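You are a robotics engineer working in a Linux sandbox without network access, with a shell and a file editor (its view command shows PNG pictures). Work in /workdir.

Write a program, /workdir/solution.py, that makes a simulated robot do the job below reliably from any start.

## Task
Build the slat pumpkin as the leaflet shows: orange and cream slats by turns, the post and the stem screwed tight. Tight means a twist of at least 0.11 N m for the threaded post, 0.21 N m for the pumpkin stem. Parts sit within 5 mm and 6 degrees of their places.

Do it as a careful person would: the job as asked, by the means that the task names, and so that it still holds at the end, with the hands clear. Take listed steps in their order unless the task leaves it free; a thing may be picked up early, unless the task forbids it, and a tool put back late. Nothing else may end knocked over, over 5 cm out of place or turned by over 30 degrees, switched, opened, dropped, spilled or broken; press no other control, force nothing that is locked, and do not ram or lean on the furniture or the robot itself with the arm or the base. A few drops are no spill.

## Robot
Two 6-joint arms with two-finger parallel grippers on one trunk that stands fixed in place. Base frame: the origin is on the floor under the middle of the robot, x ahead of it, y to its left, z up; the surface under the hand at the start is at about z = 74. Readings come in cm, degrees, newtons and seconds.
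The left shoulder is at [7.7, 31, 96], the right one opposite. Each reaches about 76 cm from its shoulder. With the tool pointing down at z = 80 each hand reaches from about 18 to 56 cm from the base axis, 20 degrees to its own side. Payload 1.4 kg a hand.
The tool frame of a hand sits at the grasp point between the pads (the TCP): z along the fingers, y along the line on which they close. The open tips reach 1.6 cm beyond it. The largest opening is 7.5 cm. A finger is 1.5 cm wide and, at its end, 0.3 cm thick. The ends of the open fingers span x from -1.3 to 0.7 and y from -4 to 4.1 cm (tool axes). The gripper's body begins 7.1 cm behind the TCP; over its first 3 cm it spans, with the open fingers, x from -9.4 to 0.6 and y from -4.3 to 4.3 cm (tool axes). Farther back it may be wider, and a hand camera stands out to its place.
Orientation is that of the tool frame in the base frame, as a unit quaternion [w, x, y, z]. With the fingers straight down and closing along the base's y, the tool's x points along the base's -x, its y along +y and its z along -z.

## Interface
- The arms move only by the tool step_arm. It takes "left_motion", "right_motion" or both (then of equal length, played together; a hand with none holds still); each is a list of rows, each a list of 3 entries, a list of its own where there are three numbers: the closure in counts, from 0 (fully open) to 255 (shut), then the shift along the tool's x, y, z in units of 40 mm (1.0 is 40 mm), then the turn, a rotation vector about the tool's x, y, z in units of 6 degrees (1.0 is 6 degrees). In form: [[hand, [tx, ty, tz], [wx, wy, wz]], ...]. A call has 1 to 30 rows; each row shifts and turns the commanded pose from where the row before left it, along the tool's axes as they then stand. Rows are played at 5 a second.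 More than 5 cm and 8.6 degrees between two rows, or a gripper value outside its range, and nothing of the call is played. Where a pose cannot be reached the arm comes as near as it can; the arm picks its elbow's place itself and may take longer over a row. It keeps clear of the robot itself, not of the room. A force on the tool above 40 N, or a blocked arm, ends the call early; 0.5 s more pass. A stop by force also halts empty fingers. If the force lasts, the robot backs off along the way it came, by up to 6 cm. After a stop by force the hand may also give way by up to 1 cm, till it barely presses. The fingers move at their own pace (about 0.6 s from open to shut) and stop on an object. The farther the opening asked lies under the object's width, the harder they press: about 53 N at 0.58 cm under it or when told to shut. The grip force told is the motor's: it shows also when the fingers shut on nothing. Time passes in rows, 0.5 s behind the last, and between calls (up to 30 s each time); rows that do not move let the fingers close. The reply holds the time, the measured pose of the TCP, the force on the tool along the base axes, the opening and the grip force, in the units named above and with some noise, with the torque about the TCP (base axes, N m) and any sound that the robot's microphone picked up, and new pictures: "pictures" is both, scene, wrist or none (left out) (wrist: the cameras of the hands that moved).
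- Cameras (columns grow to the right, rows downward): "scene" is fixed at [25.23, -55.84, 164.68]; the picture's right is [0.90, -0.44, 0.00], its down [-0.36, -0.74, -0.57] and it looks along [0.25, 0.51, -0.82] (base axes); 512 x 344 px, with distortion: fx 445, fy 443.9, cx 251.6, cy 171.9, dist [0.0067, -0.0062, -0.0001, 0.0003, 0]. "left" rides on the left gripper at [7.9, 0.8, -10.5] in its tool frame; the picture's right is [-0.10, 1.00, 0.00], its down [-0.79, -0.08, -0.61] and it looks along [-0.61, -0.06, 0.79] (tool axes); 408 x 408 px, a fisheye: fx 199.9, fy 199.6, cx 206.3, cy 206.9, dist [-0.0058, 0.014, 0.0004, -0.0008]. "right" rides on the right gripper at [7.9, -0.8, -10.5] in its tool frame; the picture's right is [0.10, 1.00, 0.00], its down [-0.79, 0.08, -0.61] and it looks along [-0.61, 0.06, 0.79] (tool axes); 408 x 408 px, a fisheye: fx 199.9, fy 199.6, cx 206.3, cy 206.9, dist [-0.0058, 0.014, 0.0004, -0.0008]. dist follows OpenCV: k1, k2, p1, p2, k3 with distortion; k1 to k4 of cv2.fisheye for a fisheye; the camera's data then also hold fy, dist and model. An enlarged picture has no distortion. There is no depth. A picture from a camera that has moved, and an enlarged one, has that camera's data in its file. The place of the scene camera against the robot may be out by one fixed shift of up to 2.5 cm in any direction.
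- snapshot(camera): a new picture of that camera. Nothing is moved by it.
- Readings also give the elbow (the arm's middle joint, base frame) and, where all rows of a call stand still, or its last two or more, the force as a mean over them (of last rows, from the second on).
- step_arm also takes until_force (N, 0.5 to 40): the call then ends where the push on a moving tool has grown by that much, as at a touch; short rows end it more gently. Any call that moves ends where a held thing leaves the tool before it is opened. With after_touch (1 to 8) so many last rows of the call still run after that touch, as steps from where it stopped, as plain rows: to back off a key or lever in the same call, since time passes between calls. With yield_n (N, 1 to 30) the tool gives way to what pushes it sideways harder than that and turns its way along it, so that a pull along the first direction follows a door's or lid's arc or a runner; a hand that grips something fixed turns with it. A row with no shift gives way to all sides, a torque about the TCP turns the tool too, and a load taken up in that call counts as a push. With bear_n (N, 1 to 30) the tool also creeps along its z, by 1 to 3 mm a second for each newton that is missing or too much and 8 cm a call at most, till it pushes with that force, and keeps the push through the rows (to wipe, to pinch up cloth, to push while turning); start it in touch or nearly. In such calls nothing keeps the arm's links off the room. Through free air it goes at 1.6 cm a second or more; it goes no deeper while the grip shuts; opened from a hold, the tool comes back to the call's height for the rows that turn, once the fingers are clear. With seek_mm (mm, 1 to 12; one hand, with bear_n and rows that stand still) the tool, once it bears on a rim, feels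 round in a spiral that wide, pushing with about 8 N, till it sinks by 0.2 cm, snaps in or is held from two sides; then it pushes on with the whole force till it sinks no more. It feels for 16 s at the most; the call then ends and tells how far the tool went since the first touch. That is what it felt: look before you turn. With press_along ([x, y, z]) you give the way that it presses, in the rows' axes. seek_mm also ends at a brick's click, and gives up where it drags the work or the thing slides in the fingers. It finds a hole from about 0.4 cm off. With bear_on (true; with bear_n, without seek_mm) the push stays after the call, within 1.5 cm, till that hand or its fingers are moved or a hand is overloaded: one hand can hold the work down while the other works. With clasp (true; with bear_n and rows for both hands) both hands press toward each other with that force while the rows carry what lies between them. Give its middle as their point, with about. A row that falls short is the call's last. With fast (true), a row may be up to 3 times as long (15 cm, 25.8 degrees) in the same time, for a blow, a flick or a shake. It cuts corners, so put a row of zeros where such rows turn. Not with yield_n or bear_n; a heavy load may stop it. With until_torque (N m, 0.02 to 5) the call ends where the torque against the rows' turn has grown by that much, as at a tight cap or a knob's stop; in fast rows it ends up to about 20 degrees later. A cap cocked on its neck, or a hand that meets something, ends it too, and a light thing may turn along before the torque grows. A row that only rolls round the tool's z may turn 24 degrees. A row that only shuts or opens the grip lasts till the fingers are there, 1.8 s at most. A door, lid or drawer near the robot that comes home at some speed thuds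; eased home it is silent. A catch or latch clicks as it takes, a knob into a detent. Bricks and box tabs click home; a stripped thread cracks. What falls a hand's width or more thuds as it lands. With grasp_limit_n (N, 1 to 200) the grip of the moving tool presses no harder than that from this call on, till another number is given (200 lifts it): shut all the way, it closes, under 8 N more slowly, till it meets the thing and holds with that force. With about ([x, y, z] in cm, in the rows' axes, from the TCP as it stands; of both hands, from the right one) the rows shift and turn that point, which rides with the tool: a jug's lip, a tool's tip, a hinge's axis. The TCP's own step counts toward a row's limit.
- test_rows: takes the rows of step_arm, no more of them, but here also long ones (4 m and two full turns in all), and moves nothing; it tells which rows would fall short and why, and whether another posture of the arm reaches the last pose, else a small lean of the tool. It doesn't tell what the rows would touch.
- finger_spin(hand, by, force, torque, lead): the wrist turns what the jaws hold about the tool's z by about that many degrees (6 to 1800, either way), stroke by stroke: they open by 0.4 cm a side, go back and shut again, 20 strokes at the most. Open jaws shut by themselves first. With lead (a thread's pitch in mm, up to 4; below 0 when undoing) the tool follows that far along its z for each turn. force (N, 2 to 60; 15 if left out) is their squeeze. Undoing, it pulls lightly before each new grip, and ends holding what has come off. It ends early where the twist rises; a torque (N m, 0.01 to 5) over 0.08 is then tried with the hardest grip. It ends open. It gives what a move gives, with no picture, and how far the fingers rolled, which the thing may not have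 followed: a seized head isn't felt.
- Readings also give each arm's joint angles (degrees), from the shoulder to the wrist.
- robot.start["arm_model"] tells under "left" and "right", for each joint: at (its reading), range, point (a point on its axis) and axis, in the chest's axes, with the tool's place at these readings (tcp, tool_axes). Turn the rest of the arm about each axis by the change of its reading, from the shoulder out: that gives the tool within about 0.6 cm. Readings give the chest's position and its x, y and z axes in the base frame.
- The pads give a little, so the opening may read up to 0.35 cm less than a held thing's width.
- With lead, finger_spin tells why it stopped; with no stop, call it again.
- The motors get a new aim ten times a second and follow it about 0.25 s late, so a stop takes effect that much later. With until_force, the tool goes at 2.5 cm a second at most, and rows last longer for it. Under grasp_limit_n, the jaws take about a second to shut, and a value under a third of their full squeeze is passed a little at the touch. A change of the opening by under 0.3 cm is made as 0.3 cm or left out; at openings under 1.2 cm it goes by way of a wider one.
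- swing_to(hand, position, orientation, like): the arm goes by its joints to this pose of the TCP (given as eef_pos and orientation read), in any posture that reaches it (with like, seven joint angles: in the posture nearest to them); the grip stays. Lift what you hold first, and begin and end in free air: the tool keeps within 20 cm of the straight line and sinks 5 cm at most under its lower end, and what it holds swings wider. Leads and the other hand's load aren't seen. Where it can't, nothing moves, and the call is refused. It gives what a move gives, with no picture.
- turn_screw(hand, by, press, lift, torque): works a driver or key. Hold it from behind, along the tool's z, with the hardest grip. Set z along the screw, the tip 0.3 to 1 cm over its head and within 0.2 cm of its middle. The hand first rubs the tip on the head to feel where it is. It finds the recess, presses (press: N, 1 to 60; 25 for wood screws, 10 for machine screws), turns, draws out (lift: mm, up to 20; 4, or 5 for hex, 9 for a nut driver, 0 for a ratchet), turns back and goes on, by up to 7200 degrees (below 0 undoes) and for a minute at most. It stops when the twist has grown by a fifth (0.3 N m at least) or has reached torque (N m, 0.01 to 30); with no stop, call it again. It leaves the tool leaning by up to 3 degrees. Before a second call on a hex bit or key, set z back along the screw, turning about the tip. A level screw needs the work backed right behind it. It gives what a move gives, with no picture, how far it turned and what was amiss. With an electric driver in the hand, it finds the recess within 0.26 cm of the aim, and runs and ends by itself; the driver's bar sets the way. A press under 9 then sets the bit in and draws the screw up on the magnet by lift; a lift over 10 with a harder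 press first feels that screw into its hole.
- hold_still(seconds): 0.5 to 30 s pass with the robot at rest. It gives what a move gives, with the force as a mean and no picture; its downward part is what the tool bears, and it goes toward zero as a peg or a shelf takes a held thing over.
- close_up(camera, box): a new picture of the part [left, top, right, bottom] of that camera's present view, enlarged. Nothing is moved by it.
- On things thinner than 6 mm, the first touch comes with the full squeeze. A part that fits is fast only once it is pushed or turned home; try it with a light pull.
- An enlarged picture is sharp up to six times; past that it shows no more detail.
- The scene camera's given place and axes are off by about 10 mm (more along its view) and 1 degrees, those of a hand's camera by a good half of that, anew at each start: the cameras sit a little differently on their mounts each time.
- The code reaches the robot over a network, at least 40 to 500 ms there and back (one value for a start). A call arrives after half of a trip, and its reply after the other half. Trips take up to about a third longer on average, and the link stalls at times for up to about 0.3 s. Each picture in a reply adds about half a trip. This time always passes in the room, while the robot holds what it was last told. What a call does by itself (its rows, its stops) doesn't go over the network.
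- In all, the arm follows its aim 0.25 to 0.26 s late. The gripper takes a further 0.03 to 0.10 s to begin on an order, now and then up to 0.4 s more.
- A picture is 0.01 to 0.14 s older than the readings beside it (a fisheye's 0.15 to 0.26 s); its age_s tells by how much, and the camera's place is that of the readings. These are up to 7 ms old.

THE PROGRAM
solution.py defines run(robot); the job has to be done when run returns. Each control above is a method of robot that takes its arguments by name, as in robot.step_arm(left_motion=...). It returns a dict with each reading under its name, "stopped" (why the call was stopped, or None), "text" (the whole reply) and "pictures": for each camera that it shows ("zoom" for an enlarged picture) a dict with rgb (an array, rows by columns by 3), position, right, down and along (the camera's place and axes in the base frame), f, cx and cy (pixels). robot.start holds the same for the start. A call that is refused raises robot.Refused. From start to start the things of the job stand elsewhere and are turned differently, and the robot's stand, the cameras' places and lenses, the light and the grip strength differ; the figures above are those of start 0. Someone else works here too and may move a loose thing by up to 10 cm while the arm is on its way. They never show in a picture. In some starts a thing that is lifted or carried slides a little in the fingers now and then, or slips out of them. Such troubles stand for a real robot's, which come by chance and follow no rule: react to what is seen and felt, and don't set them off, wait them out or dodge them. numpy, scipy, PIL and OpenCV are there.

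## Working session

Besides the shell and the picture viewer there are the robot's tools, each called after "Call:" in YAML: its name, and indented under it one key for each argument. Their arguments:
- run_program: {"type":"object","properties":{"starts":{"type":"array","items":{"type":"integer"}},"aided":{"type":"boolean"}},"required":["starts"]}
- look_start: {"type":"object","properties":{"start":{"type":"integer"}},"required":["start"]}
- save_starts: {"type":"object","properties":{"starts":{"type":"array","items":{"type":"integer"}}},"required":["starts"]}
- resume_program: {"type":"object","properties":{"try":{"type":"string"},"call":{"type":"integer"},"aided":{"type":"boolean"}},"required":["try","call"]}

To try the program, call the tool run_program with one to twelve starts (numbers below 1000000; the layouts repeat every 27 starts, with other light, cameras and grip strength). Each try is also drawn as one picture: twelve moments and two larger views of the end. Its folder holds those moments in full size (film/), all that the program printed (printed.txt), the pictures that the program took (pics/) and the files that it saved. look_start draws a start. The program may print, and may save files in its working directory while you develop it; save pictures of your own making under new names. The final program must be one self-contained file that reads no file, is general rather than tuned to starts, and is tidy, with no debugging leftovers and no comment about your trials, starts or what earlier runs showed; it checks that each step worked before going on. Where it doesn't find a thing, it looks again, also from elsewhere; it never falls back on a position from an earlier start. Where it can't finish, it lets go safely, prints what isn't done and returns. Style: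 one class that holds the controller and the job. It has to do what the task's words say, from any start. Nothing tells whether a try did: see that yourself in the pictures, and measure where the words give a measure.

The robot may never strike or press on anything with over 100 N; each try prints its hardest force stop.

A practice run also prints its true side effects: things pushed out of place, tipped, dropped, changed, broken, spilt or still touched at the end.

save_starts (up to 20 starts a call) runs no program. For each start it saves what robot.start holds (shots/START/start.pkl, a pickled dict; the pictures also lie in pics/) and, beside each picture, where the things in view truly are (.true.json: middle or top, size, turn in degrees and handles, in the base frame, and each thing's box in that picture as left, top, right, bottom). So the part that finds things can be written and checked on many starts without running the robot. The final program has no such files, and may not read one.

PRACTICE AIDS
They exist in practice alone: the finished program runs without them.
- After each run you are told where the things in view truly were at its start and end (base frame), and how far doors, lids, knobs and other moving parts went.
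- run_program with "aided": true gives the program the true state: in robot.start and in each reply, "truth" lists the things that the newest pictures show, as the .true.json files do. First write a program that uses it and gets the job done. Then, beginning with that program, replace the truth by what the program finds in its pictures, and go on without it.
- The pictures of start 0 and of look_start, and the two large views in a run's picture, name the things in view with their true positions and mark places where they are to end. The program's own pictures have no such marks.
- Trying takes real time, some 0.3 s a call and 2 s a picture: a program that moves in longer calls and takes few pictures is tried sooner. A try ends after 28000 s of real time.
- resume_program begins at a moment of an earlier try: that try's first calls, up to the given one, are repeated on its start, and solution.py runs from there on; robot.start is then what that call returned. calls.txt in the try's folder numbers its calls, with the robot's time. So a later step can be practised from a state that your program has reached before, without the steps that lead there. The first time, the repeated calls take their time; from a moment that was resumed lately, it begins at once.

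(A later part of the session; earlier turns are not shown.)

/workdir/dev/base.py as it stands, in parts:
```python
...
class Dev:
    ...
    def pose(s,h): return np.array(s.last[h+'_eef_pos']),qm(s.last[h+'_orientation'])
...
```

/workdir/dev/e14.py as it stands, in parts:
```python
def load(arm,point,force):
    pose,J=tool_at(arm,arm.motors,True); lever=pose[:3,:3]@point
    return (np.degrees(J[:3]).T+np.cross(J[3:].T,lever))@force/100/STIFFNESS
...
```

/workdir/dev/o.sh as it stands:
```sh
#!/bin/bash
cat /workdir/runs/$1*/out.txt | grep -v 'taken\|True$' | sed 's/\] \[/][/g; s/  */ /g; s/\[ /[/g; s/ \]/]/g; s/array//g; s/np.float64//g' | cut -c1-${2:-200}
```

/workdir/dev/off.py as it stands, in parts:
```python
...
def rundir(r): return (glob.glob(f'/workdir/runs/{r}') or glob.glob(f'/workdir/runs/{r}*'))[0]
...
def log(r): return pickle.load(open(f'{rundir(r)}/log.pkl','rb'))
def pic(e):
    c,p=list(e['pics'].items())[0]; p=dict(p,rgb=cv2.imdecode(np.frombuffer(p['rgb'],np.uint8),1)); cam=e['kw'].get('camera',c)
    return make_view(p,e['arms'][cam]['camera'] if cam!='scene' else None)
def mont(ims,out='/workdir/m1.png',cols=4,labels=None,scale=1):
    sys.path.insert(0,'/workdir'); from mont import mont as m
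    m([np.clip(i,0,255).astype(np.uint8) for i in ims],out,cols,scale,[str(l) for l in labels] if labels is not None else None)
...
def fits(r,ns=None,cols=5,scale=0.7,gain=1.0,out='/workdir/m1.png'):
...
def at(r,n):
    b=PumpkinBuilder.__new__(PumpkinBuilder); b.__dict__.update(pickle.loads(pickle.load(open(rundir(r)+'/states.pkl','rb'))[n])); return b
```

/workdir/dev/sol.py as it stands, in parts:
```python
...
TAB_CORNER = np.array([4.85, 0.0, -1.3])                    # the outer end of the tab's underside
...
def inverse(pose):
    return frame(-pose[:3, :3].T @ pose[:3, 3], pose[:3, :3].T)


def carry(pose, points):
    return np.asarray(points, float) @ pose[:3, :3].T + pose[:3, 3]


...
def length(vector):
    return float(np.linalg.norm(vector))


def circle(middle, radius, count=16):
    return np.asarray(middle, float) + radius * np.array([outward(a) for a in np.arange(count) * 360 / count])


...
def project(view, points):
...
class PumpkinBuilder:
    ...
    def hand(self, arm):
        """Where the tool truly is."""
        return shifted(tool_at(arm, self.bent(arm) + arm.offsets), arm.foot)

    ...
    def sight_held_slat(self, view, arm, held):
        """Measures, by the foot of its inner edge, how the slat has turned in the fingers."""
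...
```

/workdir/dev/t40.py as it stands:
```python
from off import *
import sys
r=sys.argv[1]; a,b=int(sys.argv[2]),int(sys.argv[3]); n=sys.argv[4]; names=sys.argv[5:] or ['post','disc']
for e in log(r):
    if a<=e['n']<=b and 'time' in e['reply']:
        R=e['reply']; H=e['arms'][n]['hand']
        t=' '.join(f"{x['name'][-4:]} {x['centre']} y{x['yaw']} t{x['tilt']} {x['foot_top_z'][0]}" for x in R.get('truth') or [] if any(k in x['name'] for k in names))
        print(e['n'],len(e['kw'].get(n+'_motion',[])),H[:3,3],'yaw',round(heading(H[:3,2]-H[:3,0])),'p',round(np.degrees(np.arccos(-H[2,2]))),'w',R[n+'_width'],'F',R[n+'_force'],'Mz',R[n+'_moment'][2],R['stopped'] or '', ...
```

```bash
cd /workdir/dev; python3 -c "
from off import *
fits('030_start2',[429,447,469,490],cols=2,scale=1.5,gain=1.3)
"; python3 - <<'E'
import sys; sys.path.insert(0,'/workdir/dev')
from off import *
for e in log('030_start2'):
    if 425<=e['n']<=505 and 'time' in e['reply'] and e['n'] in (425,428,431,433,439,443,446,451,461,465,468,473,486,489,494,500,504):
        T=[t for t in e['reply']['truth'] if 'cream' in t['name'] and t['centre'][0]<45]; D=[t for t in e['reply']['truth'] if 'disc' in t['name']]
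        H=e['arms']['right']['hand']
        print(e['n'],H[:3,3],[(t['centre'],t['yaw'],t['tilt'],t['foot_top_z']) for t in T],[(t['centre'],t['yaw']) for t in D])
E
```

```text
425 [ 42.32 -12.96 104.46] [([41.6, -12.6, 100.0], 0.0, 1, [92.9, 107.0])] [([29.4, 0.5, 75.8], -59.0)]
428 [35.01 -9.16 89.15] [([34.2, -7.8, 84.8], -60.0, 10, [77.1, 92.5])] [([29.4, 0.5, 75.8], -59.0)]
431 [32.69 -6.84 88.01] [([32.5, -5.4, 83.6], -59.0, 10, [76.0, 91.1])] [([29.4, 0.5, 75.8], -59.0)]
433 [32.57 -6.67 87.7 ] [([32.4, -5.3, 83.3], -59.0, 10, [75.7, 90.8])] [([29.4, 0.5, 75.8], -59.0)]
439 [32.34 -7.05 87.61] [([32.3, -5.4, 83.3], -58.0, 10, [75.7, 90.8])] [([29.4, 0.5, 75.8], -59.0)]
443 [32.72 -4.61 87.99] [([32.3, -4.2, 83.5], -59.0, 2, [76.3, 90.7])] [([29.4, 0.5, 75.8], -59.0)]
446 [35.03 -8.93 88.95] [([34.3, -7.7, 84.5], -59.0, 8, [77.0, 92.1])] [([29.4, 0.5, 75.8], -59.0)]
451 [32.59 -6.69 87.77] [([32.4, -5.4, 83.3], -59.0, 9, [75.9, 90.8])] [([29.4, 0.5, 75.8], -59.0)]
461 [32.08 -7.26 87.74] [([32.1, -5.8, 83.3], -59.0, 9, [75.9, 90.8])] [([29.4, 0.5, 75.8], -59.0)]
465 [32.46 -4.89 88.16] [([32.2, -4.7, 83.6], -59.0, 5, [76.3, 91.0])] [([29.4, 0.5, 75.8], -59.0)]
468 [34.91 -8.88 89.1 ] [([34.3, -7.8, 84.6], -59.0, 6, [77.2, 92.1])] [([29.4, 0.5, 75.8], -59.0)]
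473 [34.67 -5.62 87.8 ] [([33.6, -5.0, 83.4], -59.0, 7, [76.0, 90.7])] [([29.4, 0.5, 75.8], -59.0)]
486 [32.81 -4.61 88.18] [([32.6, -4.5, 83.7], -59.0, 6, [76.2, 91.1])] [([29.5, 0.5, 75.8], -59.0)]
489 [34.95 -8.82 88.7 ] [([34.3, -7.9, 84.2], -59.0, 5, [76.9, 91.6])] [([29.5, 0.5, 75.8], -59.0)]
494 [32.71 -6.59 87.6 ] [([32.4, -5.0, 83.2], -59.0, 12, [75.6, 90.9])] [([29.5, 0.5, 75.8], -59.0)]
500 [32.01 -7.16 87.31] [([31.9, -5.5, 83.0], -58.0, 11, [75.4, 90.6])] [([29.3, 0.3, 75.8], -60.0)]
504 [32.23 -4.84 86.73] [([31.9, -4.2, 82.2], -59.0, 0, [75.1, 89.2])] [([29.3, 0.3, 75.8], -61.0)]
```

View /workdir/m1.png

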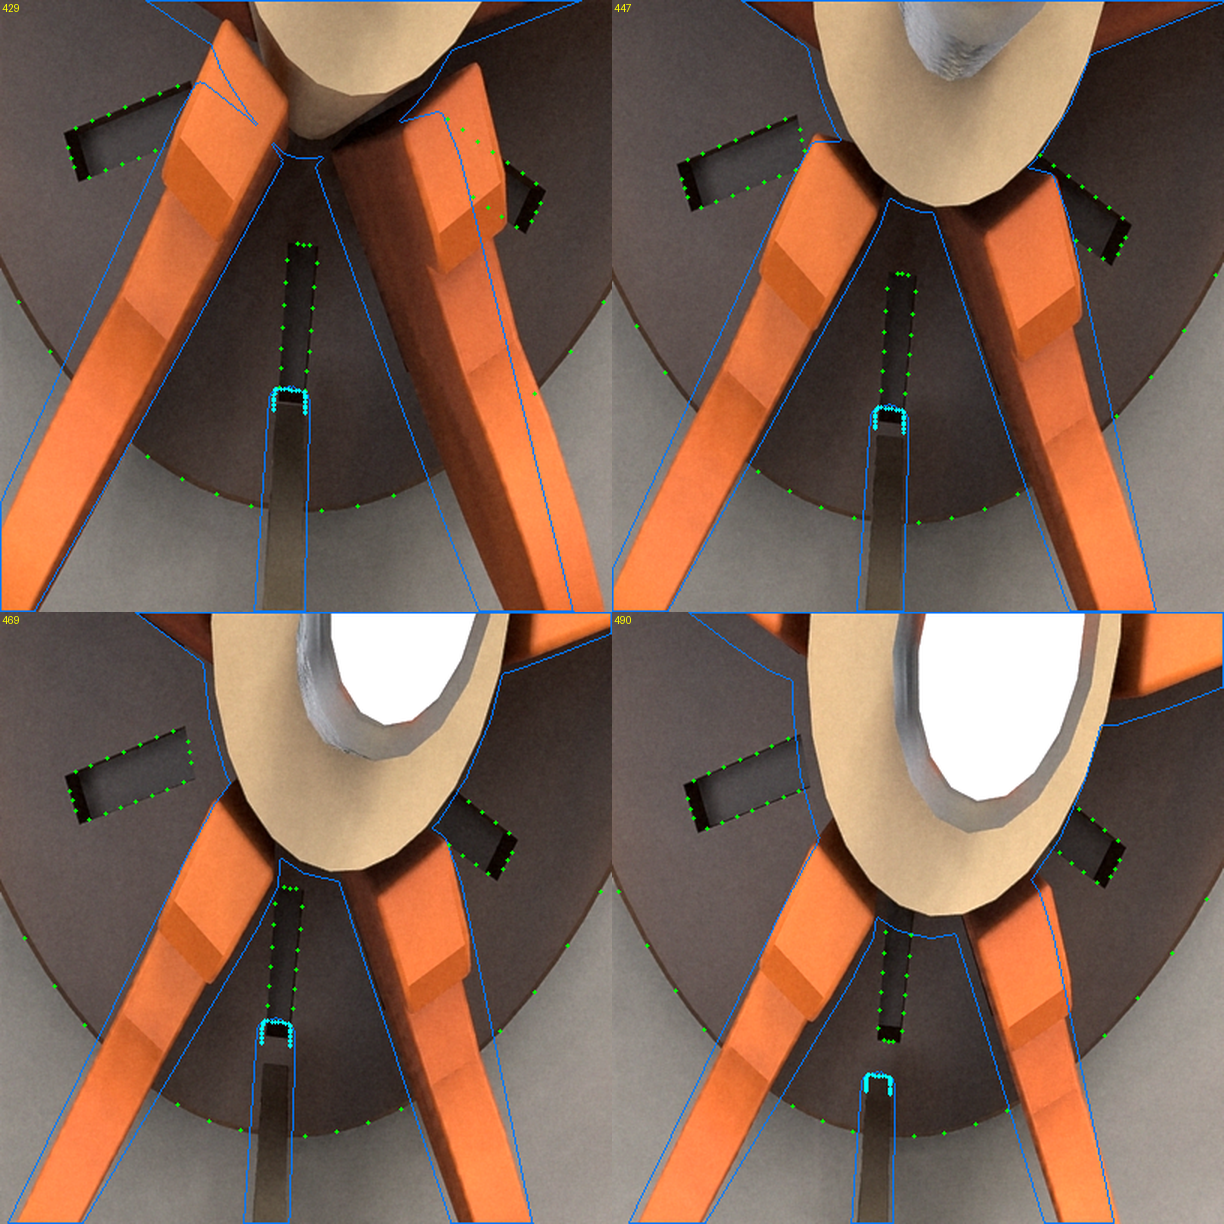

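```bash
cd /workdir/dev; for s in 2 5 8; do echo == $s; ./o.sh 030_start$s 130 | grep 'SLOT\|held . *tab\|held True tab\|held False tab\|INSERT' | awk '{printf "%s | ", $0} /SLOT/{print ""}' | sed 's/held True tab//g; s/\[[0-9]* [0-9]*\] SLOT/SLOT/g'; echo; done
```

```text
== 2
SLOT 5 left | 
[237 437]  [-0.08 -0. 0.01][0.04 0.43 0.01] | [249 455] INSERT -1 False | [253 459]  [-0.02 -0.01 0.][-0.02 0.1 0.] | SLOT 7 left | 
[287 515]  [0.01 -0.01 -0.][-0.07 -0.17 -0.] | SLOT 1 left | 
[324 572]  [0.05 -0.06 -0.01][-0.09 -0.33 0.] | SLOT 9 right | 
[358 624]  [-0.31 0.01 0.03][-0.01 1.54 -0.] | SLOT 3 right | 
[393 679]  [-0.07 0.02 0.][0.05 0.2 -0.] | SLOT 8 right | 
[429 734]  [-0.48 -0.03 0.05][-0.04 2.39 0.] | [443 756] INSERT -1 False | [447 760]  [-0.38 -0.01 0.04][-0.01 1.92 0.] | [465 787] INSERT -1 False | [469 791]  [-0.41 -0.01 0.04][0. 2.02 0.] | [486 818] INSERT 1 False | [490 822]  [1.05 0.06 -0.04][0.09 -5.21 -0.] | SLOT 2 right | 
[523 874]  [-0.14 0.02 0.01][0.02 0.56 -0.01] | SLOT 4 right | 
[553 923]  [-0.06 -0. 0.][0.03 0.15 0.] | SLOT 6 left | 
[587 980]  [-0.18 0.01 0.02][0.04 0.88 -0.] | SLOT 0 left | 
[625 1039]  [-0.11 -0.01 0.01][0.02 0.48 -0.] | 
== 5
SLOT 5 left | 
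[252 451]  [-0.07 0.03 0.01][0.08 0.41 -0.] | SLOT 7 left | 
[284 503]  [-0.02 -0.02 0.][-0.02 0.06 0.] | SLOT 1 left | 
[319 556]  [0.07 -0. -0.01][-0.03 -0.37 -0.] | SLOT 9 right | 
[353 608]  [0.07 0. -0.01][0.06 -0.39 0.] | SLOT 3 right | 
[390 665]  [-0.07 -0.01 0.01][0.01 0.35 0.] | SLOT 8 right | 
[426 719]  [0.01 0.03 -0.][0.07 -0.04 0.] | SLOT 2 right | 
[463 776]  [0.06 0.02 -0.01][0.12 -0.36 0.01] | SLOT 4 right | 
[493 825]  [0.66 -0.01 -0.03][-0.01 -3.24 -0.] | SLOT 6 left | 
[527 882]  [-0.04 -0.01 0.][-0.02 0.14 0.] | SLOT 0 left | 
[560 932]  [-0.21 -0.01 0.02][-0.04 0.93 0.] | 
== 8
SLOT 5 left | 
[259 446]  [-0.09 -0.05 0.01][-0.15 0.46 0.01] | SLOT 7 left | 
[292 496]  [-0.02 -0.03 0.][-0.11 0.09 0.] | SLOT 1 left | 
[327 548]  [-0.18 -0.02 0.02][-0.06 0.9 0.] | [337 562] INSERT 1 False | [341 566]  [-0.02 -0.02 0.][-0.09 0.07 0.] | SLOT 9 right | 
[371 611]  [-0.22 0.01 0.02][0.04 1.09 0.] | SLOT 3 right | 
[405 660]  [-0.13 0.01 0.01][0.06 0.54 0.] | SLOT 8 right | 
[438 709]  [-0.27 0.01 0.02][-0.06 1.26 0.] | [454 732] INSERT -1 False | [458 735]  [0.46 -0.01 -0.03][-0.06 -2.32 -0.] | SLOT 2 right | 
[488 779]  [-0.68 -0.01 0.07][-0.05 3.32 0.] | [504 803] INSERT 1 False | [508 808]  [-0.02 0.01 0.][0.1 0.05 0.] | SLOT 4 right | 
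[544 863]  [-0.26 -0.01 0.02][0.02 0.95 0.01] | SLOT 6 left | 
[573 912]  [-0.11 -0.02 0.01][-0.09 0.51 0.] | SLOT 0 left | 
[602 954]  [-0.51 -0.09 0.05][-0.15 2.49 0.01] | [615 974] INSERT 1 False | [619 978]  [-0.45 -0.01 0.04][0.02 2.13 0.] | [635 1001] INSERT 1 False | [639 1005]  [1.99 -0.01 0.01][-0.04 -9.91 -0.] | 
```

```bash
cd /workdir/dev; cat > t43.py <<'E'
from off import *
import sys
ims=[];lab=[]
for r in sys.argv[1:]:
    L=log(r); S=pickle.load(open(rundir(r)+'/states.pkl','rb'))
    slots=[int(l.split()[0][1:]) for l in open(rundir(r)+'/out.txt') if 'SLOT' in l]
    for n0 in slots:
        b=at(r,n0); held=b.held; arm=b.busy
        es=[e for e in L if e['n']>n0 and e['control']=='close_up'][:2]
        for e in es:
            v=pic(e); hand=e['arms'][arm.name]['hand']
            b.hand=lambda a,hand=hand:hand
            h=b.sight_held_slat(v,arm,held); D=inverse(held)@h
            im=np.clip(v.rgb*1.3,0,255).astype(np.uint8)
            c=project(v,carry(hand@held,[1.12,0,0])); sc=v.focal[0]/length(carry(hand@held,[1.12,0,0])-v.pose[:3,3])
            for u in project(v,carry(hand@h,[[1.12,-0.55,0],[1.12,0.55,0]])): cv2.circle(im,(int(round(u[0])),int(round(u[1]))),2,(0,255,255),-1)
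            k=int(sc*1.5); crop=cv2.getRectSubPix(im,(2*k,2*k),(float(c[0]),float(c[1])))
            ims.append(cv2.resize(crop,(124,124))); lab.append('%d %.2f'%(e['n'],(carry(D,TAB_CORNER)-TAB_CORNER)[0]))
mont(ims,cols=10,labels=lab)
E
python3 t43.py 030_start2 030_start5 030_start8
```

```text
(no output)
```

View /workdir/m1.png

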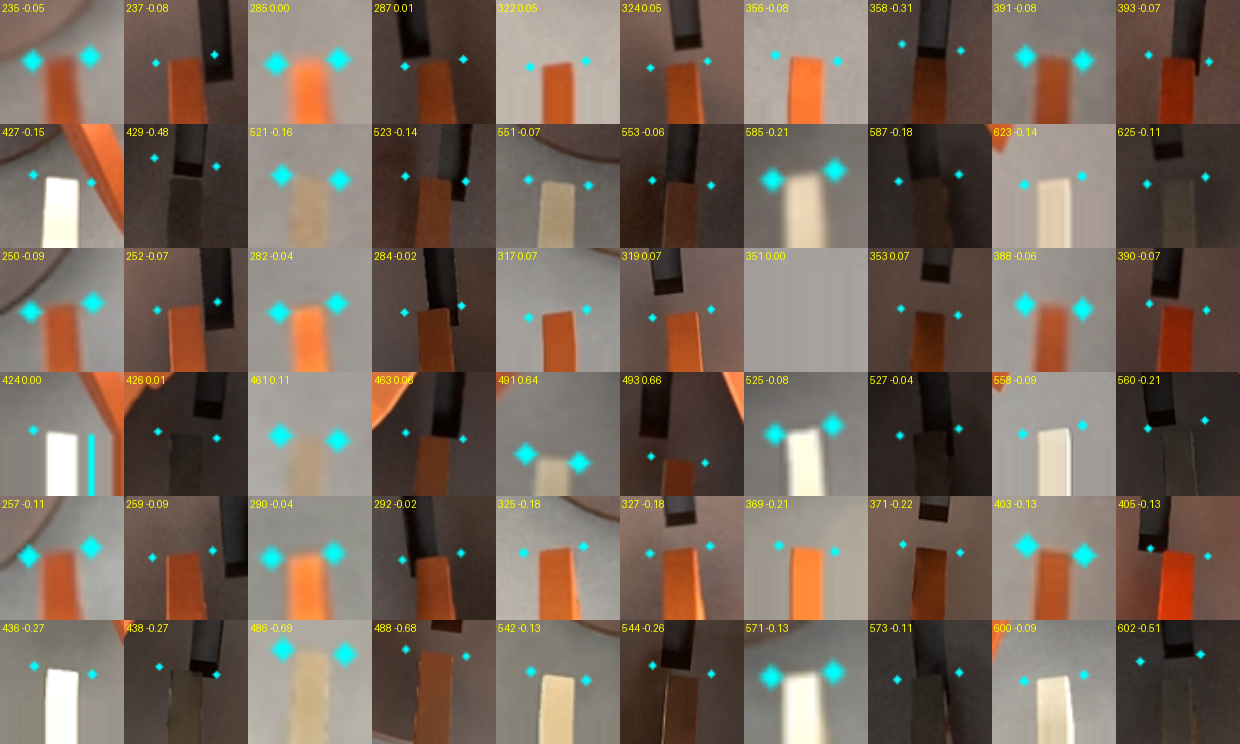

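```bash
cd /workdir/dev; cat > t44.py <<'E'
from off import *
import sys
# motion of whatever is held, in the tool frame, from the truth
def trace(r,verbose=False):
    L=log(r); prev={}
    for e in L:
        R=e['reply']
        if 'time' not in R or not R.get('truth'): continue
        for n in ('left','right'):
            H=e['arms'][n]['hand']
            if R[n+'_finger_force']<5: prev.pop(n,None); continue
            c=[(length(np.array(t['centre'])-H[:3,3]),i) for i,t in enumerate(R['truth'])]
            loc=[(carry(inverse(H),t['centre']),t) for t in R['truth']]
            loc=[(p,t) for p,t in loc if abs(p[1])<0.9 and length(p)<7.5]
            if not loc: 
                if n in prev: print(r,e['n'],n,'GONE',prev.pop(n)[1]['name'],R[n+'_width'])
                continue
            p,t=min(loc,key=lambda x:abs(x[0][1])+0.2*length(x[0]))
            if n in prev and prev[n][1]['name']==t['name']:
                d=p-prev[n][0]
                if length(d[[0,2]])>0.33: print(r,e['n'],n,t['name'],'moved in tool',d,'tilt',prev[n][1]['tilt'],t['tilt'],'z',H[2,3].round(1),'rows',len(e['kw'].get(n+'_motion',[])))
            prev[n]=(p,t)
for r in sys.argv[1:]: trace(r)
E
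python3 t44.py 030_start2 030_start5 030_start8 029_start0 029_start1 029_start13 029_start21
```

```text
030_start2 234 left orange pumpkin slat moved in tool [-0.16  0.36  0.41] tilt 0 15 z 104.2 rows 30
030_start2 236 left orange pumpkin slat moved in tool [ 0.37 -0.33 -0.02] tilt 15 11 z 88.8 rows 10
030_start2 284 left orange pumpkin slat moved in tool [0.05 0.45 0.43] tilt 0 7 z 104.0 rows 18
030_start2 321 left orange pumpkin slat moved in tool [0.5  0.41 0.05] tilt 1 13 z 104.3 rows 16
030_start2 390 right orange pumpkin slat moved in tool [-0.05 -0.48  0.34] tilt 0 8 z 103.9 rows 23
030_start2 520 right cream pumpkin slat moved in tool [-0.17 -0.19  0.31] tilt 0 5 z 104.2 rows 17
030_start2 550 right cream pumpkin slat moved in tool [-0.02 -0.46  0.43] tilt 0 12 z 104.2 rows 28
030_start2 584 left cream pumpkin slat moved in tool [0.07 0.36 0.53] tilt 0 10 z 104.0 rows 24
030_start2 622 left cream pumpkin slat moved in tool [0.38 0.24 0.03] tilt 1 9 z 104.4 rows 12
030_start2 691 left pumpkin stem moved in tool [0.57 0.35 0.25] tilt 2 1 z 98.2 rows 12
030_start5 249 left orange pumpkin slat moved in tool [0.23 0.48 0.37] tilt 0 15 z 103.8 rows 29
030_start5 281 left orange pumpkin slat moved in tool [-0.02  0.3   0.36] tilt 0 8 z 103.9 rows 17
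030_start5 283 left orange pumpkin slat moved in tool [ 0.33  0.18 -0.07] tilt 8 11 z 88.5 rows 10
030_start5 316 left orange pumpkin slat moved in tool [ 0.65  0.16 -0.07] tilt 1 13 z 104.3 rows 16
030_start5 387 right orange pumpkin slat moved in tool [ 0.04 -0.64  0.36] tilt 1 11 z 104.6 rows 24
030_start5 389 right orange pumpkin slat moved in tool [ 0.33  0.09 -0.15] tilt 11 11 z 89.3 rows 10
030_start5 490 right cream pumpkin slat moved in tool [ 0.24 -0.45  0.25] tilt 1 16 z 105.3 rows 29
030_start5 524 left cream pumpkin slat moved in tool [0.18 0.46 0.42] tilt 1 10 z 104.1 rows 24
030_start5 557 left cream pumpkin slat moved in tool [ 0.34 -0.04  0.14] tilt 1 10 z 103.7 rows 12
030_start5 604 right leaf cap moved in tool [-1.03  0.19 -0.53] tilt 0 1 z 97.7 rows 9
030_start5 605 right leaf cap moved in tool [ 1.22 -0.56  1.12] tilt 1 1 z 98.8 rows 13
030_start5 634 left pumpkin stem moved in tool [0.51 0.14 0.09] tilt 1 0 z 97.9 rows 14
030_start8 103 left threaded post moved in tool [0.33 0.06 0.04] tilt 0 0 z 94.6 rows 25
030_start8 256 left orange pumpkin slat moved in tool [-0.16  0.21  0.42] tilt 1 17 z 105.4 rows 30
030_start8 289 left orange pumpkin slat moved in tool [0.08 0.21 0.35] tilt 0 8 z 104.3 rows 18
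030_start8 324 left orange pumpkin slat moved in tool [0.35 0.33 0.02] tilt 0 13 z 104.1 rows 16
030_start8 402 right orange pumpkin slat moved in tool [-0.38  0.14  0.46] tilt 1 9 z 104.6 rows 23
030_start8 444 right cream pumpkin slat moved in tool [-0.33  0.01 -0.15] tilt 11 10 z 87.5 rows 7
030_start8 485 right cream pumpkin slat moved in tool [-0.09  0.19  0.37] tilt 1 7 z 104.0 rows 17
030_start8 541 right cream pumpkin slat moved in tool [-0.55 -0.02  0.47] tilt 1 12 z 104.4 rows 29
030_start8 543 right cream pumpkin slat moved in tool [ 0.35 -0.06 -0.17] tilt 12 10 z 89.0 rows 10
030_start8 570 left cream pumpkin slat moved in tool [-0.02  0.18  0.37] tilt 1 9 z 104.4 rows 23
030_start8 618 left cream pumpkin slat moved in tool [-0.12 -0.04  0.36] tilt 4 5 z 89.6 rows 5
030_start8 705 right leaf cap moved in tool [4.3  0.63 2.44] tilt 7 2 z 97.1 rows 3
030_start8 706 right leaf cap moved in tool [0.79 0.16 0.46] tilt 2 1 z 94.8 rows 4
030_start8 733 right pumpkin stem moved in tool [ 0.87 -0.03  0.73] tilt 1 3 z 98.8 rows 8
030_start8 734 right pumpkin stem moved in tool [-1.56  0.19 -0.43] tilt 3 1 z 98.1 rows 16
030_start8 740 right pumpkin stem moved in tool [ 0.34 -0.18 -0.08] tilt 5 0 z 94.7 rows 25
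030_start8 783 right pumpkin stem moved in tool [ 0.35 -0.05 -0.11] tilt 0 0 z 94.1 rows 13
029_start1 79 left threaded post moved in tool [ 0.36  0.22 -0.01] tilt 1 0 z 94.5 rows 25
029_start13 95 left threaded post moved in tool [ 0.33  0.21 -0.02] tilt 1 1 z 94.5 rows 24
029_start21 79 left threaded post moved in tool [ 0.29 -0.01  0.21] tilt 0 1 z 94.3 rows 24
```

```bash
cd /workdir/dev; python3 t40.py 030_start8 662 708 right cap; python3 t40.py 030_start8 730 742 right stem disc;  python3 t40.py 030_start5 584 606 right cap; ./o.sh 030_start8 | sed -n '/STEP the leaf/,/ONSTUD cap/p'
```

```text
663 0 [ 26.28 -38.06  98.82] yaw 0 p 15 w 1.93 F [0.8, 0.0, 0.5] Mz 0.02   cap [66.8, -24.7, 75.1] y96.0 t0 74.0
664 0 [ 26.26 -38.07  98.81] yaw 0 p 15 w 1.93 F [0.8, -0.4, 0.3] Mz 0.05   cap [66.8, -24.7, 75.1] y96.0 t0 74.0
665 9 [ 44.93 -25.24 102.89] yaw 8 p 26 w 1.93 F [-2.6, -1.6, -1.9] Mz 0.05   cap [66.8, -24.7, 75.1] y96.0 t0 74.0
668 8 [ 60.26 -25.79  99.51] yaw 5 p 27 w 1.93 F [-12.9, -1.1, -5.6] Mz 0.03   cap [66.8, -24.7, 75.1] y96.0 t0 74.0
669 9 [ 63.16 -25.68  82.93] yaw 4 p 26 w 1.93 F [0.0, 0.1, 1.2] Mz 0.04   cap [66.8, -24.7, 75.1] y96.0 t0 74.0
671 7 [ 65.99 -25.32  79.06] yaw 5 p 25 w 1.93 F [-11.1, -1.0, -0.4] Mz -0.01   cap [66.8, -24.7, 75.1] y96.0 t0 74.0
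672 8 [ 67.63 -25.28  77.96] yaw 4 p 28 w 1.93 F [3.2, -0.3, 2.0] Mz 0.06   cap [66.8, -24.7, 75.1] y96.0 t0 74.0
673 14 [ 60.77 -25.71  76.73] yaw 4 p 25 w 1.93 F [5.8, 1.0, -0.9] Mz -0.04   cap [66.4, -24.8, 75.1] y95.0 t0 74.0
674 4 [ 60.87 -25.72  80.47] yaw 4 p 25 w 1.93 F [2.0, -1.1, -2.7] Mz 0.02   cap [66.4, -24.8, 75.1] y95.0 t0 74.0
675 10 [ 60.27 -25.51  99.9 ] yaw 4 p 27 w 1.93 F [-12.0, -1.8, -5.0] Mz 0.0   cap [66.4, -24.8, 75.1] y95.0 t0 74.0
676 8 [ 49.5  -27.   102.13] yaw 5 p 23 w 1.93 F [8.8, 1.5, 5.3] Mz -0.05   cap [66.4, -24.8, 75.1] y95.0 t0 74.0
678 4 [ 44.95 -25.16 103.21] yaw 8 p 26 w 1.93 F [3.6, 0.7, 3.3] Mz -0.08   cap [66.4, -24.8, 75.1] y95.0 t0 74.0
681 7 [ 60.25 -25.92  99.98] yaw 4 p 28 w 1.93 F [-11.8, -0.8, -6.1] Mz 0.02   cap [66.4, -24.8, 75.1] y95.0 t0 74.0
682 10 [ 63.26 -25.76  83.53] yaw 4 p 27 w 1.93 F [-0.1, 0.1, 1.6] Mz -0.06   cap [66.4, -24.8, 75.1] y95.0 t0 74.0
684 7 [ 66.25 -25.42  79.34] yaw 4 p 26 w 1.93 F [-10.5, -2.0, -0.6] Mz 0.03   cap [66.4, -24.8, 75.1] y95.0 t0 74.0
685 9 [ 66.5  -25.58  77.89] yaw 4 p 26 w 1.89 F [-8.5, -0.9, 2.4] Mz 0.0   cap [66.4, -24.8, 75.1] y95.0 t0 74.0
686 13 [ 61.37 -25.83  77.94] yaw 4 p 28 w 1.93 F [5.3, -0.4, 1.5] Mz -0.05   cap [63.7, -25.0, 75.7] y93.0 t13 73.9
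687 4 [ 61.48 -25.9   81.54] yaw 4 p 27 w 1.93 F [1.0, 0.7, -3.2] Mz 0.06   cap [63.5, -24.9, 75.1] y91.0 t0 74.0
688 9 [ 60.8  -25.83  99.5 ] yaw 4 p 28 w 1.93 F [-14.1, -1.3, -6.2] Mz 0.02   cap [63.5, -24.9, 75.1] y91.0 t0 74.0
689 8 [ 49.31 -27.05 103.42] yaw 5 p 25 w 1.93 F [6.6, 0.7, 4.2] Mz 0.0   cap [63.5, -24.9, 75.1] y91.0 t0 74.0
691 3 [ 49.55 -27.19 103.2 ] yaw 5 p 25 w 1.93 F [2.2, 0.6, 2.5] Mz -0.04   cap [63.5, -24.9, 75.1] y91.0 t0 74.0
694 11 [ 58.83 -28.52  98.84] yaw 69 p 34 w 7.49 F [-13.7, 2.7, -8.1] Mz -0.08   cap [63.5, -24.9, 75.1] y91.0 t0 74.0
695 10 [ 62.88 -28.38  81.1 ] yaw 69 p 32 w 7.49 F [-9.4, 0.0, -0.4] Mz 0.08   cap [63.5, -24.9, 75.1] y91.0 t0 74.0
697 4 [ 64.74 -25.4   81.29] yaw 69 p 32 w 7.49 F [-13.7, -0.4, -0.7] Mz 0.04   cap [63.5, -24.9, 75.1] y91.0 t0 74.0
698 4 [ 64.3  -25.15  78.27] yaw 70 p 32 w 7.49 F [-11.6, -0.5, 0.4] Mz -0.01   cap [64.0, -24.8, 75.1] y92.0 t0 74.0
699 5 [ 64.89 -25.49  75.8 ] yaw 69 p 32 w 7.49 F [13.7, 0.2, 3.4] Mz 0.06   cap [64.0, -24.7, 75.1] y93.0 t0 74.0
700 1 [ 64.66 -25.48  75.81] yaw 69 p 31 w 5.28 F [-6.7, -0.4, 1.5] Mz 0.03   cap [63.2, -24.3, 75.1] y93.0 t0 74.0
701 2 [ 64.61 -25.5   75.8 ] yaw 69 p 31 w 5.28 F [-5.3, 0.1, -0.8] Mz 0.04   cap [63.2, -24.4, 75.1] y93.0 t0 74.0
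702 5 [ 63.9  -25.6   80.05] yaw 69 p 31 w 5.28 F [-33.8, 1.1, -3.6] Mz -0.03   cap [61.8, -24.3, 78.9] y93.0 t2 77.8
703 9 [ 60.25 -26.28 100.23] yaw 67 p 34 w 5.25 F [-6.4, 1.9, -7.3] Mz -0.03   cap [59.6, -25.3, 98.7] y93.0 t8 97.1
704 14 [29.32  2.57 99.16] yaw 68 p 31 w 5.25 F [4.3, 5.2, 2.7] Mz 0.11   cap [31.1, 6.0, 103.1] y93.0 t7 101.1
705 3 [29.24  2.93 97.15] yaw 69 p 32 w 5.25 F [2.5, 3.2, 1.2] Mz -0.04   cap [29.6, 4.3, 96.8] y93.0 t2 95.6
706 4 [28.75  2.29 94.77] yaw 69 p 31 w 5.25 F [1.0, 2.0, 1.2] Mz -0.05   cap [28.8, 3.3, 93.6] y93.0 t1 92.4
708 2 [28.88  1.6  93.74] yaw 67 p 31 w 5.25 F [2.2, 4.0, 1.7] Mz 0.01   cap [29.0, 2.6, 92.6] y92.0 t1 91.4
730 1 [57.67 -1.48 77.46] yaw 29 p 24 w 2.62 F [-7.2, -4.6, 1.0] Mz 0.01  disc [28.9, 2.6, 75.8] y-16.0 t0 74.0 stem [57.5, -1.5, 76.4] y-131.0 t0 74.0
731 2 [57.67 -1.48 77.46] yaw 29 p 24 w 2.62 F [-6.8, -4.7, 0.2] Mz 0.04  disc [28.9, 2.6, 75.8] y-16.0 t0 74.0 stem [57.5, -1.5, 76.4] y-131.0 t0 74.0
732 5 [57.38 -1.8  80.07] yaw 29 p 23 w 2.62 F [-0.8, -0.4, -1.9] Mz -0.04  disc [28.9, 2.6, 75.8] y-16.0 t0 74.0 stem [57.0, -1.8, 78.9] y-131.0 t1 76.4
733 8 [52.3  -5.   98.78] yaw 28 p 23 w 2.62 F [-9.0, -7.5, -5.0] Mz 0.1  disc [28.9, 2.6, 75.8] y-16.0 t0 74.0 stem [51.5, -5.3, 96.6] y-132.0 t3 94.2
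734 16 [29.56  2.7  98.07] yaw 108 p 24 w 2.62 F [4.2, 5.2, 3.6] Mz -0.04  disc [28.9, 2.6, 75.8] y-16.0 t0 74.0 stem [29.1, 3.0, 96.9] y-52.0 t1 94.5
735 3 [29.26  2.37 96.32] yaw 109 p 23 w 2.62 F [2.9, 4.0, 0.8] Mz -0.08  disc [28.9, 2.6, 75.8] y-16.0 t0 74.0 stem [28.9, 2.7, 95.2] y-51.0 t1 92.7
737 1 [29.43  2.42 96.33] yaw 110 p 19 w 2.62 F [-4.7, -8.3, -4.2] Mz 0.03  disc [28.9, 2.6, 75.8] y-16.0 t0 74.0 stem [29.1, 2.7, 95.2] y-50.0 t6 92.6
738 8 [29.28  2.58 94.73] yaw 110 p 19 w 2.62 F [3.2, 3.8, 10.2] Mz -0.01  disc [28.9, 2.6, 75.8] y-16.0 t0 74.0 stem [28.9, 2.8, 93.6] y-50.0 t5 91.0
740 25 [28.97  2.6  94.67] yaw -9 p 20 w 2.62 F [-3.2, -6.2, -1.8] Mz 0.06  disc [28.9, 2.6, 75.8] y-17.0 t0 74.0 stem [29.0, 2.7, 93.5] y-167.0 t0 91.1
741 3 [29.04  2.59 94.75] yaw -9 p 20 w 2.62 F [0.7, 1.1, 0.3] Mz 0.05  disc [28.9, 2.6, 75.8] y-17.0 t0 74.0 stem [28.9, 2.7, 93.5] y-167.0 t0 91.1
742 1 [29.03  2.6  94.75] yaw -9 p 20 w 5.0 F [0.4, 0.6, 1.0] Mz 0.0  disc [28.9, 2.6, 75.8] y-17.0 t0 74.0 stem [28.9, 2.6, 93.5] y-167.0 t0 91.1
584 5 [ 64.15 -19.18  78.59] yaw -20 p 37 w 7.47 F [0.8, 0.2, 1.1] Mz -0.04   cap [65.0, -26.7, 75.1] y157.0 t0 74.0
585 6 [ 63.93 -19.12  75.75] yaw -19 p 36 w 7.47 F [-2.3, -1.2, 1.4] Mz -0.06   cap [65.0, -26.7, 75.1] y157.0 t0 74.0
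586 1 [ 63.95 -19.29  75.46] yaw -20 p 36 w 0.0 F [0.6, -0.1, 0.5] Mz -0.02   cap [65.0, -26.7, 75.1] y157.0 t0 74.0
587 2 [ 63.94 -19.29  75.43] yaw -20 p 36 w 0.0 F [-1.2, -0.3, 1.6] Mz -0.05   cap [65.0, -26.7, 75.1] y157.0 t0 74.0
588 1 [ 64.   -19.2   75.46] yaw -19 p 36 w 7.5 F [-3.6, -0.9, 1.4] Mz 0.01   cap [65.0, -26.7, 75.1] y157.0 t0 74.0
589 2 [ 64.   -19.21  75.45] yaw -19 p 36 w 7.5 F [-2.6, -0.2, 0.9] Mz 0.02   cap [65.0, -26.7, 75.1] y157.0 t0 74.0
590 5 [ 63.91 -19.31  79.93] yaw -20 p 35 w 7.5 F [-6.5, -1.6, -1.1] Mz 0.07   cap [65.0, -26.7, 75.1] y157.0 t0 74.0
591 8 [ 58.1  -20.54  98.93] yaw -20 p 34 w 7.5 F [11.0, 2.9, 3.8] Mz 0.03   cap [65.0, -26.7, 75.1] y157.0 t0 74.0
592 8 [ 46.86 -23.37 101.77] yaw 10 p 23 w 7.5 F [-2.2, -0.3, -3.2] Mz -0.06   cap [65.0, -26.7, 75.1] y157.0 t0 74.0
595 5 [ 59.51 -26.84  99.01] yaw -17 p 34 w 7.5 F [1.1, 1.0, 0.5] Mz 0.01   cap [65.0, -26.7, 75.1] y157.0 t0 74.0
596 12 [ 62.26 -26.36  81.84] yaw -17 p 34 w 7.5 F [-0.3, -0.2, 0.6] Mz -0.05   cap [65.0, -26.7, 75.1] y157.0 t0 74.0
598 4 [ 65.31 -27.2   81.5 ] yaw -17 p 35 w 7.5 F [-10.2, 0.3, -0.3] Mz -0.05   cap [65.0, -26.7, 75.1] y157.0 t0 74.0
599 5 [ 65.14 -27.4   78.65] yaw -18 p 35 w 7.5 F [-1.7, -1.2, 1.3] Mz 0.04   cap [65.0, -26.7, 75.1] y157.0 t0 74.0
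600 6 [ 64.87 -27.23  75.57] yaw -17 p 34 w 7.5 F [-3.9, -0.7, 0.0] Mz -0.02   cap [65.0, -26.7, 75.1] y157.0 t0 74.0
601 1 [ 64.95 -27.22  75.58] yaw -17 p 33 w 5.21 F [-7.1, -1.1, 1.1] Mz -0.03   cap [65.0, -26.8, 75.1] y157.0 t0 74.0
602 2 [ 64.96 -27.22  75.57] yaw -17 p 33 w 5.21 F [-6.7, 0.5, 1.8] Mz -0.02   cap [65.0, -26.8, 75.1] y157.0 t0 74.0
603 5 [ 65.01 -27.32  78.99] yaw -17 p 33 w 5.21 F [1.8, -0.2, -2.0] Mz 0.01   cap [65.0, -26.9, 78.6] y157.0 t0 77.5
604 9 [ 58.88 -27.73  97.71] yaw -17 p 31 w 5.21 F [1.9, 0.4, -0.5] Mz -0.01   cap [59.5, -27.3, 98.3] y157.0 t1 97.1
605 13 [29.62 -0.75 98.79] yaw 59 p 33 w 5.21 F [1.8, 1.3, 0.9] Mz -0.05   cap [29.6, -0.7, 97.8] y-127.0 t1 96.6
606 3 [29.68 -0.73 96.67] yaw 58 p 33 w 5.21 F [1.4, 0.0, 1.7] Mz 0.04   cap [29.7, -0.7, 95.6] y-127.0 t0 94.5
[662 1038] STEP the leaf cap
[667 1045] part cap (([67. , -25.21, 73.76]), ([0.11, 0.28, 96.86]))
[670 1052] part cap (([67.27, -25.13, 73.85]), ([0.05, 0.32, 96.67]))
[680 1069] part cap (([66.66, -25.26, 73.8]), ([0.12, 0.31, 95.59]))
[683 1077] part cap (([66.82, -25.13, 73.85]), ([0.04, 0.32, 95.6]))
[693 1093] part cap (([63.83, -25.42, 73.77]), ([0.07, 0.31, 92.05]))
[696 1102] part cap (([64.5 , -25.2 , 73.87]), ([-0.38, 0.57, 91.61]))
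[701 1110] GRIP cap right 70 32 5.28 [-0.35 0. -0.09]
[707 1120] held cap True [0.63 -0.22 -0.24][0.35 0.37 1.58]
[707 1120] top (([29.19, 2.56, 91.78]), ([0.11, 0.12, 19.53]))
[707 1120] mate miss [-0.16 0.57 1.8] mid [-0.14 0.59] lean [0.59 1.05] T [-0.1 0.7] 1 92.4
[709 1123] peck [29.11 2.43 89.58] aimed [29.19 2.57 90.78]
[710 1123] held cap True [-0.02 -0.01 0.01][-0.1 0.03 -0.06]
[710 1123] top (([29.18, 2.65, 91.8]), ([0.18, 0.13, 19.45]))
[710 1123] mate miss [-0.05 -0.23 -1.21] mid [-0.05 -0.22] lean [0.3 0.53] T [0.1 -0.1] 1 89.4
[710 1123] ONSTUD cap
```

```bash
cd /workdir/dev; cat t30.py; python3 t30.py 030_start8 665 706 right
```

```text
from off import *
import sys
r=sys.argv[1]; a,b_=int(sys.argv[2]),int(sys.argv[3]); name=sys.argv[4]
S=pickle.load(open(rundir(r)+'/states.pkl','rb'))
for e in log(r):
    n=e['n']
    if a<=n<=b_ and e['control']=='step_arm':
        b=PumpkinBuilder.__new__(PumpkinBuilder); b.__dict__.update(pickle.loads(S[n])) if n in S else None
        if n not in S: continue
        arm=getattr(b,name); H=b.hand(arm); res=arm.aim-arm.motors-arm.way*FRICTION
        g=gap(tool_at(arm,arm.motors),tool_at(arm,arm.motors+res))
        print(n,len(e['kw'][name+'_motion']),'p',H[:3,3],'yaw %.0f'%heading(H[:3,2]-H[:3,0]),'w',b.width(arm),'res',res.round(1),'cart',g[:3].round(1),'F',e['reply'][name+'_force'],e['reply'][name+'_moment'][2])
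665 9 p [ 44.93 -25.24 102.89] yaw 8 w 1.93 res [ 0.1  0.4 -1.   1.6  0.3 -0.3] cart [-0.2 -0.1  0.1] F [-2.6, -1.6, -1.9] 0.05
668 8 p [ 60.26 -25.79  99.51] yaw 5 w 1.93 res [ 0.1  1.2 -1.3  0.8  0.   0. ] cart [ 0.1  0.1 -0.5] F [-12.9, -1.1, -5.6] 0.03
669 9 p [ 63.16 -25.68  82.93] yaw 4 w 1.93 res [-0.1  0.7 -1.   0.3 -0.  -0.1] cart [ 0.2 -0.1 -0.2] F [0.0, 0.1, 1.2] 0.04
671 7 p [ 65.99 -25.32  79.06] yaw 5 w 1.93 res [ 0.2  1.3 -2.9  1.   0.6  0.3] cart [0.6 0.1 0.3] F [-11.1, -1.0, -0.4] -0.01
672 8 p [ 67.63 -25.28  77.96] yaw 4 w 1.93 res [-0.3 -1.   3.4 -0.6 -0.6 -0.3] cart [-1.  -0.2 -0.9] F [3.2, -0.3, 2.0] 0.06
673 14 p [ 60.77 -25.71  76.73] yaw 4 w 1.93 res [-0.  -1.1  1.5 -0.9 -0.3 -0.1] cart [-0.2  0.   0.3] F [5.8, 1.0, -0.9] -0.04
674 4 p [ 60.87 -25.72  80.47] yaw 4 w 1.93 res [-0.3 -0.6  0.7 -0.2 -0.6 -0.5] cart [-0.1 -0.1  0.2] F [2.0, -1.1, -2.7] 0.02
675 10 p [ 60.27 -25.51  99.9 ] yaw 4 w 1.93 res [-0.1 -0.3  2.3 -0.3 -0.  -0. ] cart [-0.4 -0.2 -0.9] F [-12.0, -1.8, -5.0] 0.0
676 8 p [ 49.5  -27.   102.13] yaw 5 w 1.93 res [-0.4 -1.3  0.1 -0.5 -0.3 -0.3] cart [-0.  -0.2  0.9] F [8.8, 1.5, 5.3] -0.05
678 4 p [ 44.95 -25.16 103.21] yaw 8 w 1.93 res [-0.2  0.3  0.   0.7  0.  -0.1] cart [-0.2 -0.2 -0.3] F [3.6, 0.7, 3.3] -0.08
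681 7 p [ 60.25 -25.92  99.98] yaw 4 w 1.93 res [ 0.   1.5 -1.   1.4 -0.6 -0.2] cart [-0.2  0.2 -1. ] F [-11.8, -0.8, -6.1] 0.02
682 10 p [ 63.26 -25.76  83.53] yaw 4 w 1.93 res [ 0.2  1.  -0.5  0.6 -0.1  0.3] cart [-0.2  0.2 -0.8] F [-0.1, 0.1, 1.6] -0.06
684 7 p [ 66.25 -25.42  79.34] yaw 4 w 1.93 res [-0.1  0.2 -0.4  0.6  0.  -0.2] cart [-0.1 -0.1 -0. ] F [-10.5, -2.0, -0.6] 0.03
685 9 p [ 66.5  -25.58  77.89] yaw 4 w 1.89 res [ 0.3 -0.2  2.  -1.5 -0.6  0. ] cart [-0.3  0.4 -0.8] F [-8.5, -0.9, 2.4] 0.0
686 13 p [ 61.37 -25.83  77.94] yaw 4 w 1.93 res [-0.1 -0.   1.8  0.4 -0.3  0.2] cart [-1.2 -0.1 -1. ] F [5.3, -0.4, 1.5] -0.05
687 4 p [ 61.48 -25.9   81.54] yaw 4 w 1.93 res [ 0.2 -1.4  2.  -1.5 -0.3 -0. ] cart [-0.2  0.2  0.4] F [1.0, 0.7, -3.2] 0.06
688 9 p [ 60.8  -25.83  99.5 ] yaw 4 w 1.93 res [-0.3 -0.6  1.9 -0.4  0.1 -0.1] cart [-0.3 -0.3 -0.5] F [-14.1, -1.3, -6.2] 0.02
689 8 p [ 49.31 -27.05 103.42] yaw 5 w 1.93 res [-0.4 -0.8  2.3 -1.6 -0.3 -0. ] cart [-0.1 -0.2 -0.5] F [6.6, 0.7, 4.2] 0.0
691 3 p [ 49.55 -27.19 103.2 ] yaw 5 w 1.93 res [-0.1  0.   0.5 -0.2 -0.2  0. ] cart [-0.  -0.  -0.3] F [2.2, 0.6, 2.5] -0.04
694 11 p [ 58.83 -28.52  98.84] yaw 69 w 7.49 res [ 0.2  0.7 -2.6  6.8  0.2  0.2] cart [-2.   0.2 -0.1] F [-13.7, 2.7, -8.1] -0.08
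695 10 p [ 62.88 -28.38  81.1 ] yaw 69 w 7.49 res [ 0.  -0.1 -0.9  1.3 -0.1 -0.4] cart [-0.1  0.   0.4] F [-9.4, 0.0, -0.4] 0.08
697 4 p [ 64.74 -25.4   81.29] yaw 69 w 7.49 res [ 0.1  1.1 -1.4  1.2 -0.2 -0. ] cart [-0.2  0.1 -0.4] F [-13.7, -0.4, -0.7] 0.04
698 4 p [ 64.3  -25.15  78.27] yaw 70 w 7.49 res [ 0.  -0.6  0.4 -0.5  0.6  0.2] cart [ 0.2 -0.2  0.4] F [-11.6, -0.5, 0.4] -0.01
699 5 p [ 64.89 -25.49  75.8 ] yaw 69 w 7.49 res [ 0.3 -1.3  1.9 -0.1 -0.7 -0.4] cart [-0.4  0.5  0.3] F [13.7, 0.2, 3.4] 0.06
700 1 p [ 64.66 -25.48  75.81] yaw 69 w 5.28 res [ 0.3 -0.4  0.2  0.5 -0.7 -0.4] cart [-0.2  0.5  0.3] F [-6.7, -0.4, 1.5] 0.03
701 2 p [ 64.61 -25.5   75.8 ] yaw 69 w 5.28 res [ 0.3 -0.3 -0.1  0.6 -0.8 -0.4] cart [-0.1  0.5  0.3] F [-5.3, 0.1, -0.8] 0.04
702 5 p [ 63.9  -25.6   80.05] yaw 69 w 5.28 res [-0.1  2.  -2.  -0.9 -0.   0.1] cart [ 0.7 -0.1 -0.8] F [-33.8, 1.1, -3.6] -0.03
703 9 p [ 60.25 -26.28 100.23] yaw 67 w 5.25 res [ 0.   0.4  0.7  7.9 -1.  -0.2] cart [-3.3  0.3 -1.8] F [-6.4, 1.9, -7.3] -0.03
704 14 p [29.32  2.57 99.16] yaw 68 w 5.25 res [ 0.  -1.   1.7 -1.1 -0.8  0.2] cart [-0.4 -0.1 -0.2] F [4.3, 5.2, 2.7] 0.11
705 3 p [29.24  2.93 97.15] yaw 69 w 5.25 res [-0.1 -0.6  1.8 -0.6 -0.2 -0. ] cart [-0.3 -0.5 -0.6] F [2.5, 3.2, 1.2] -0.04
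706 4 p [28.75  2.29 94.77] yaw 69 w 5.25 res [ 0.1 -0.1 -0.4 -0.  -0.2 -0.2] cart [0.  0.2 0.3] F [1.0, 2.0, 1.2] -0.05
```

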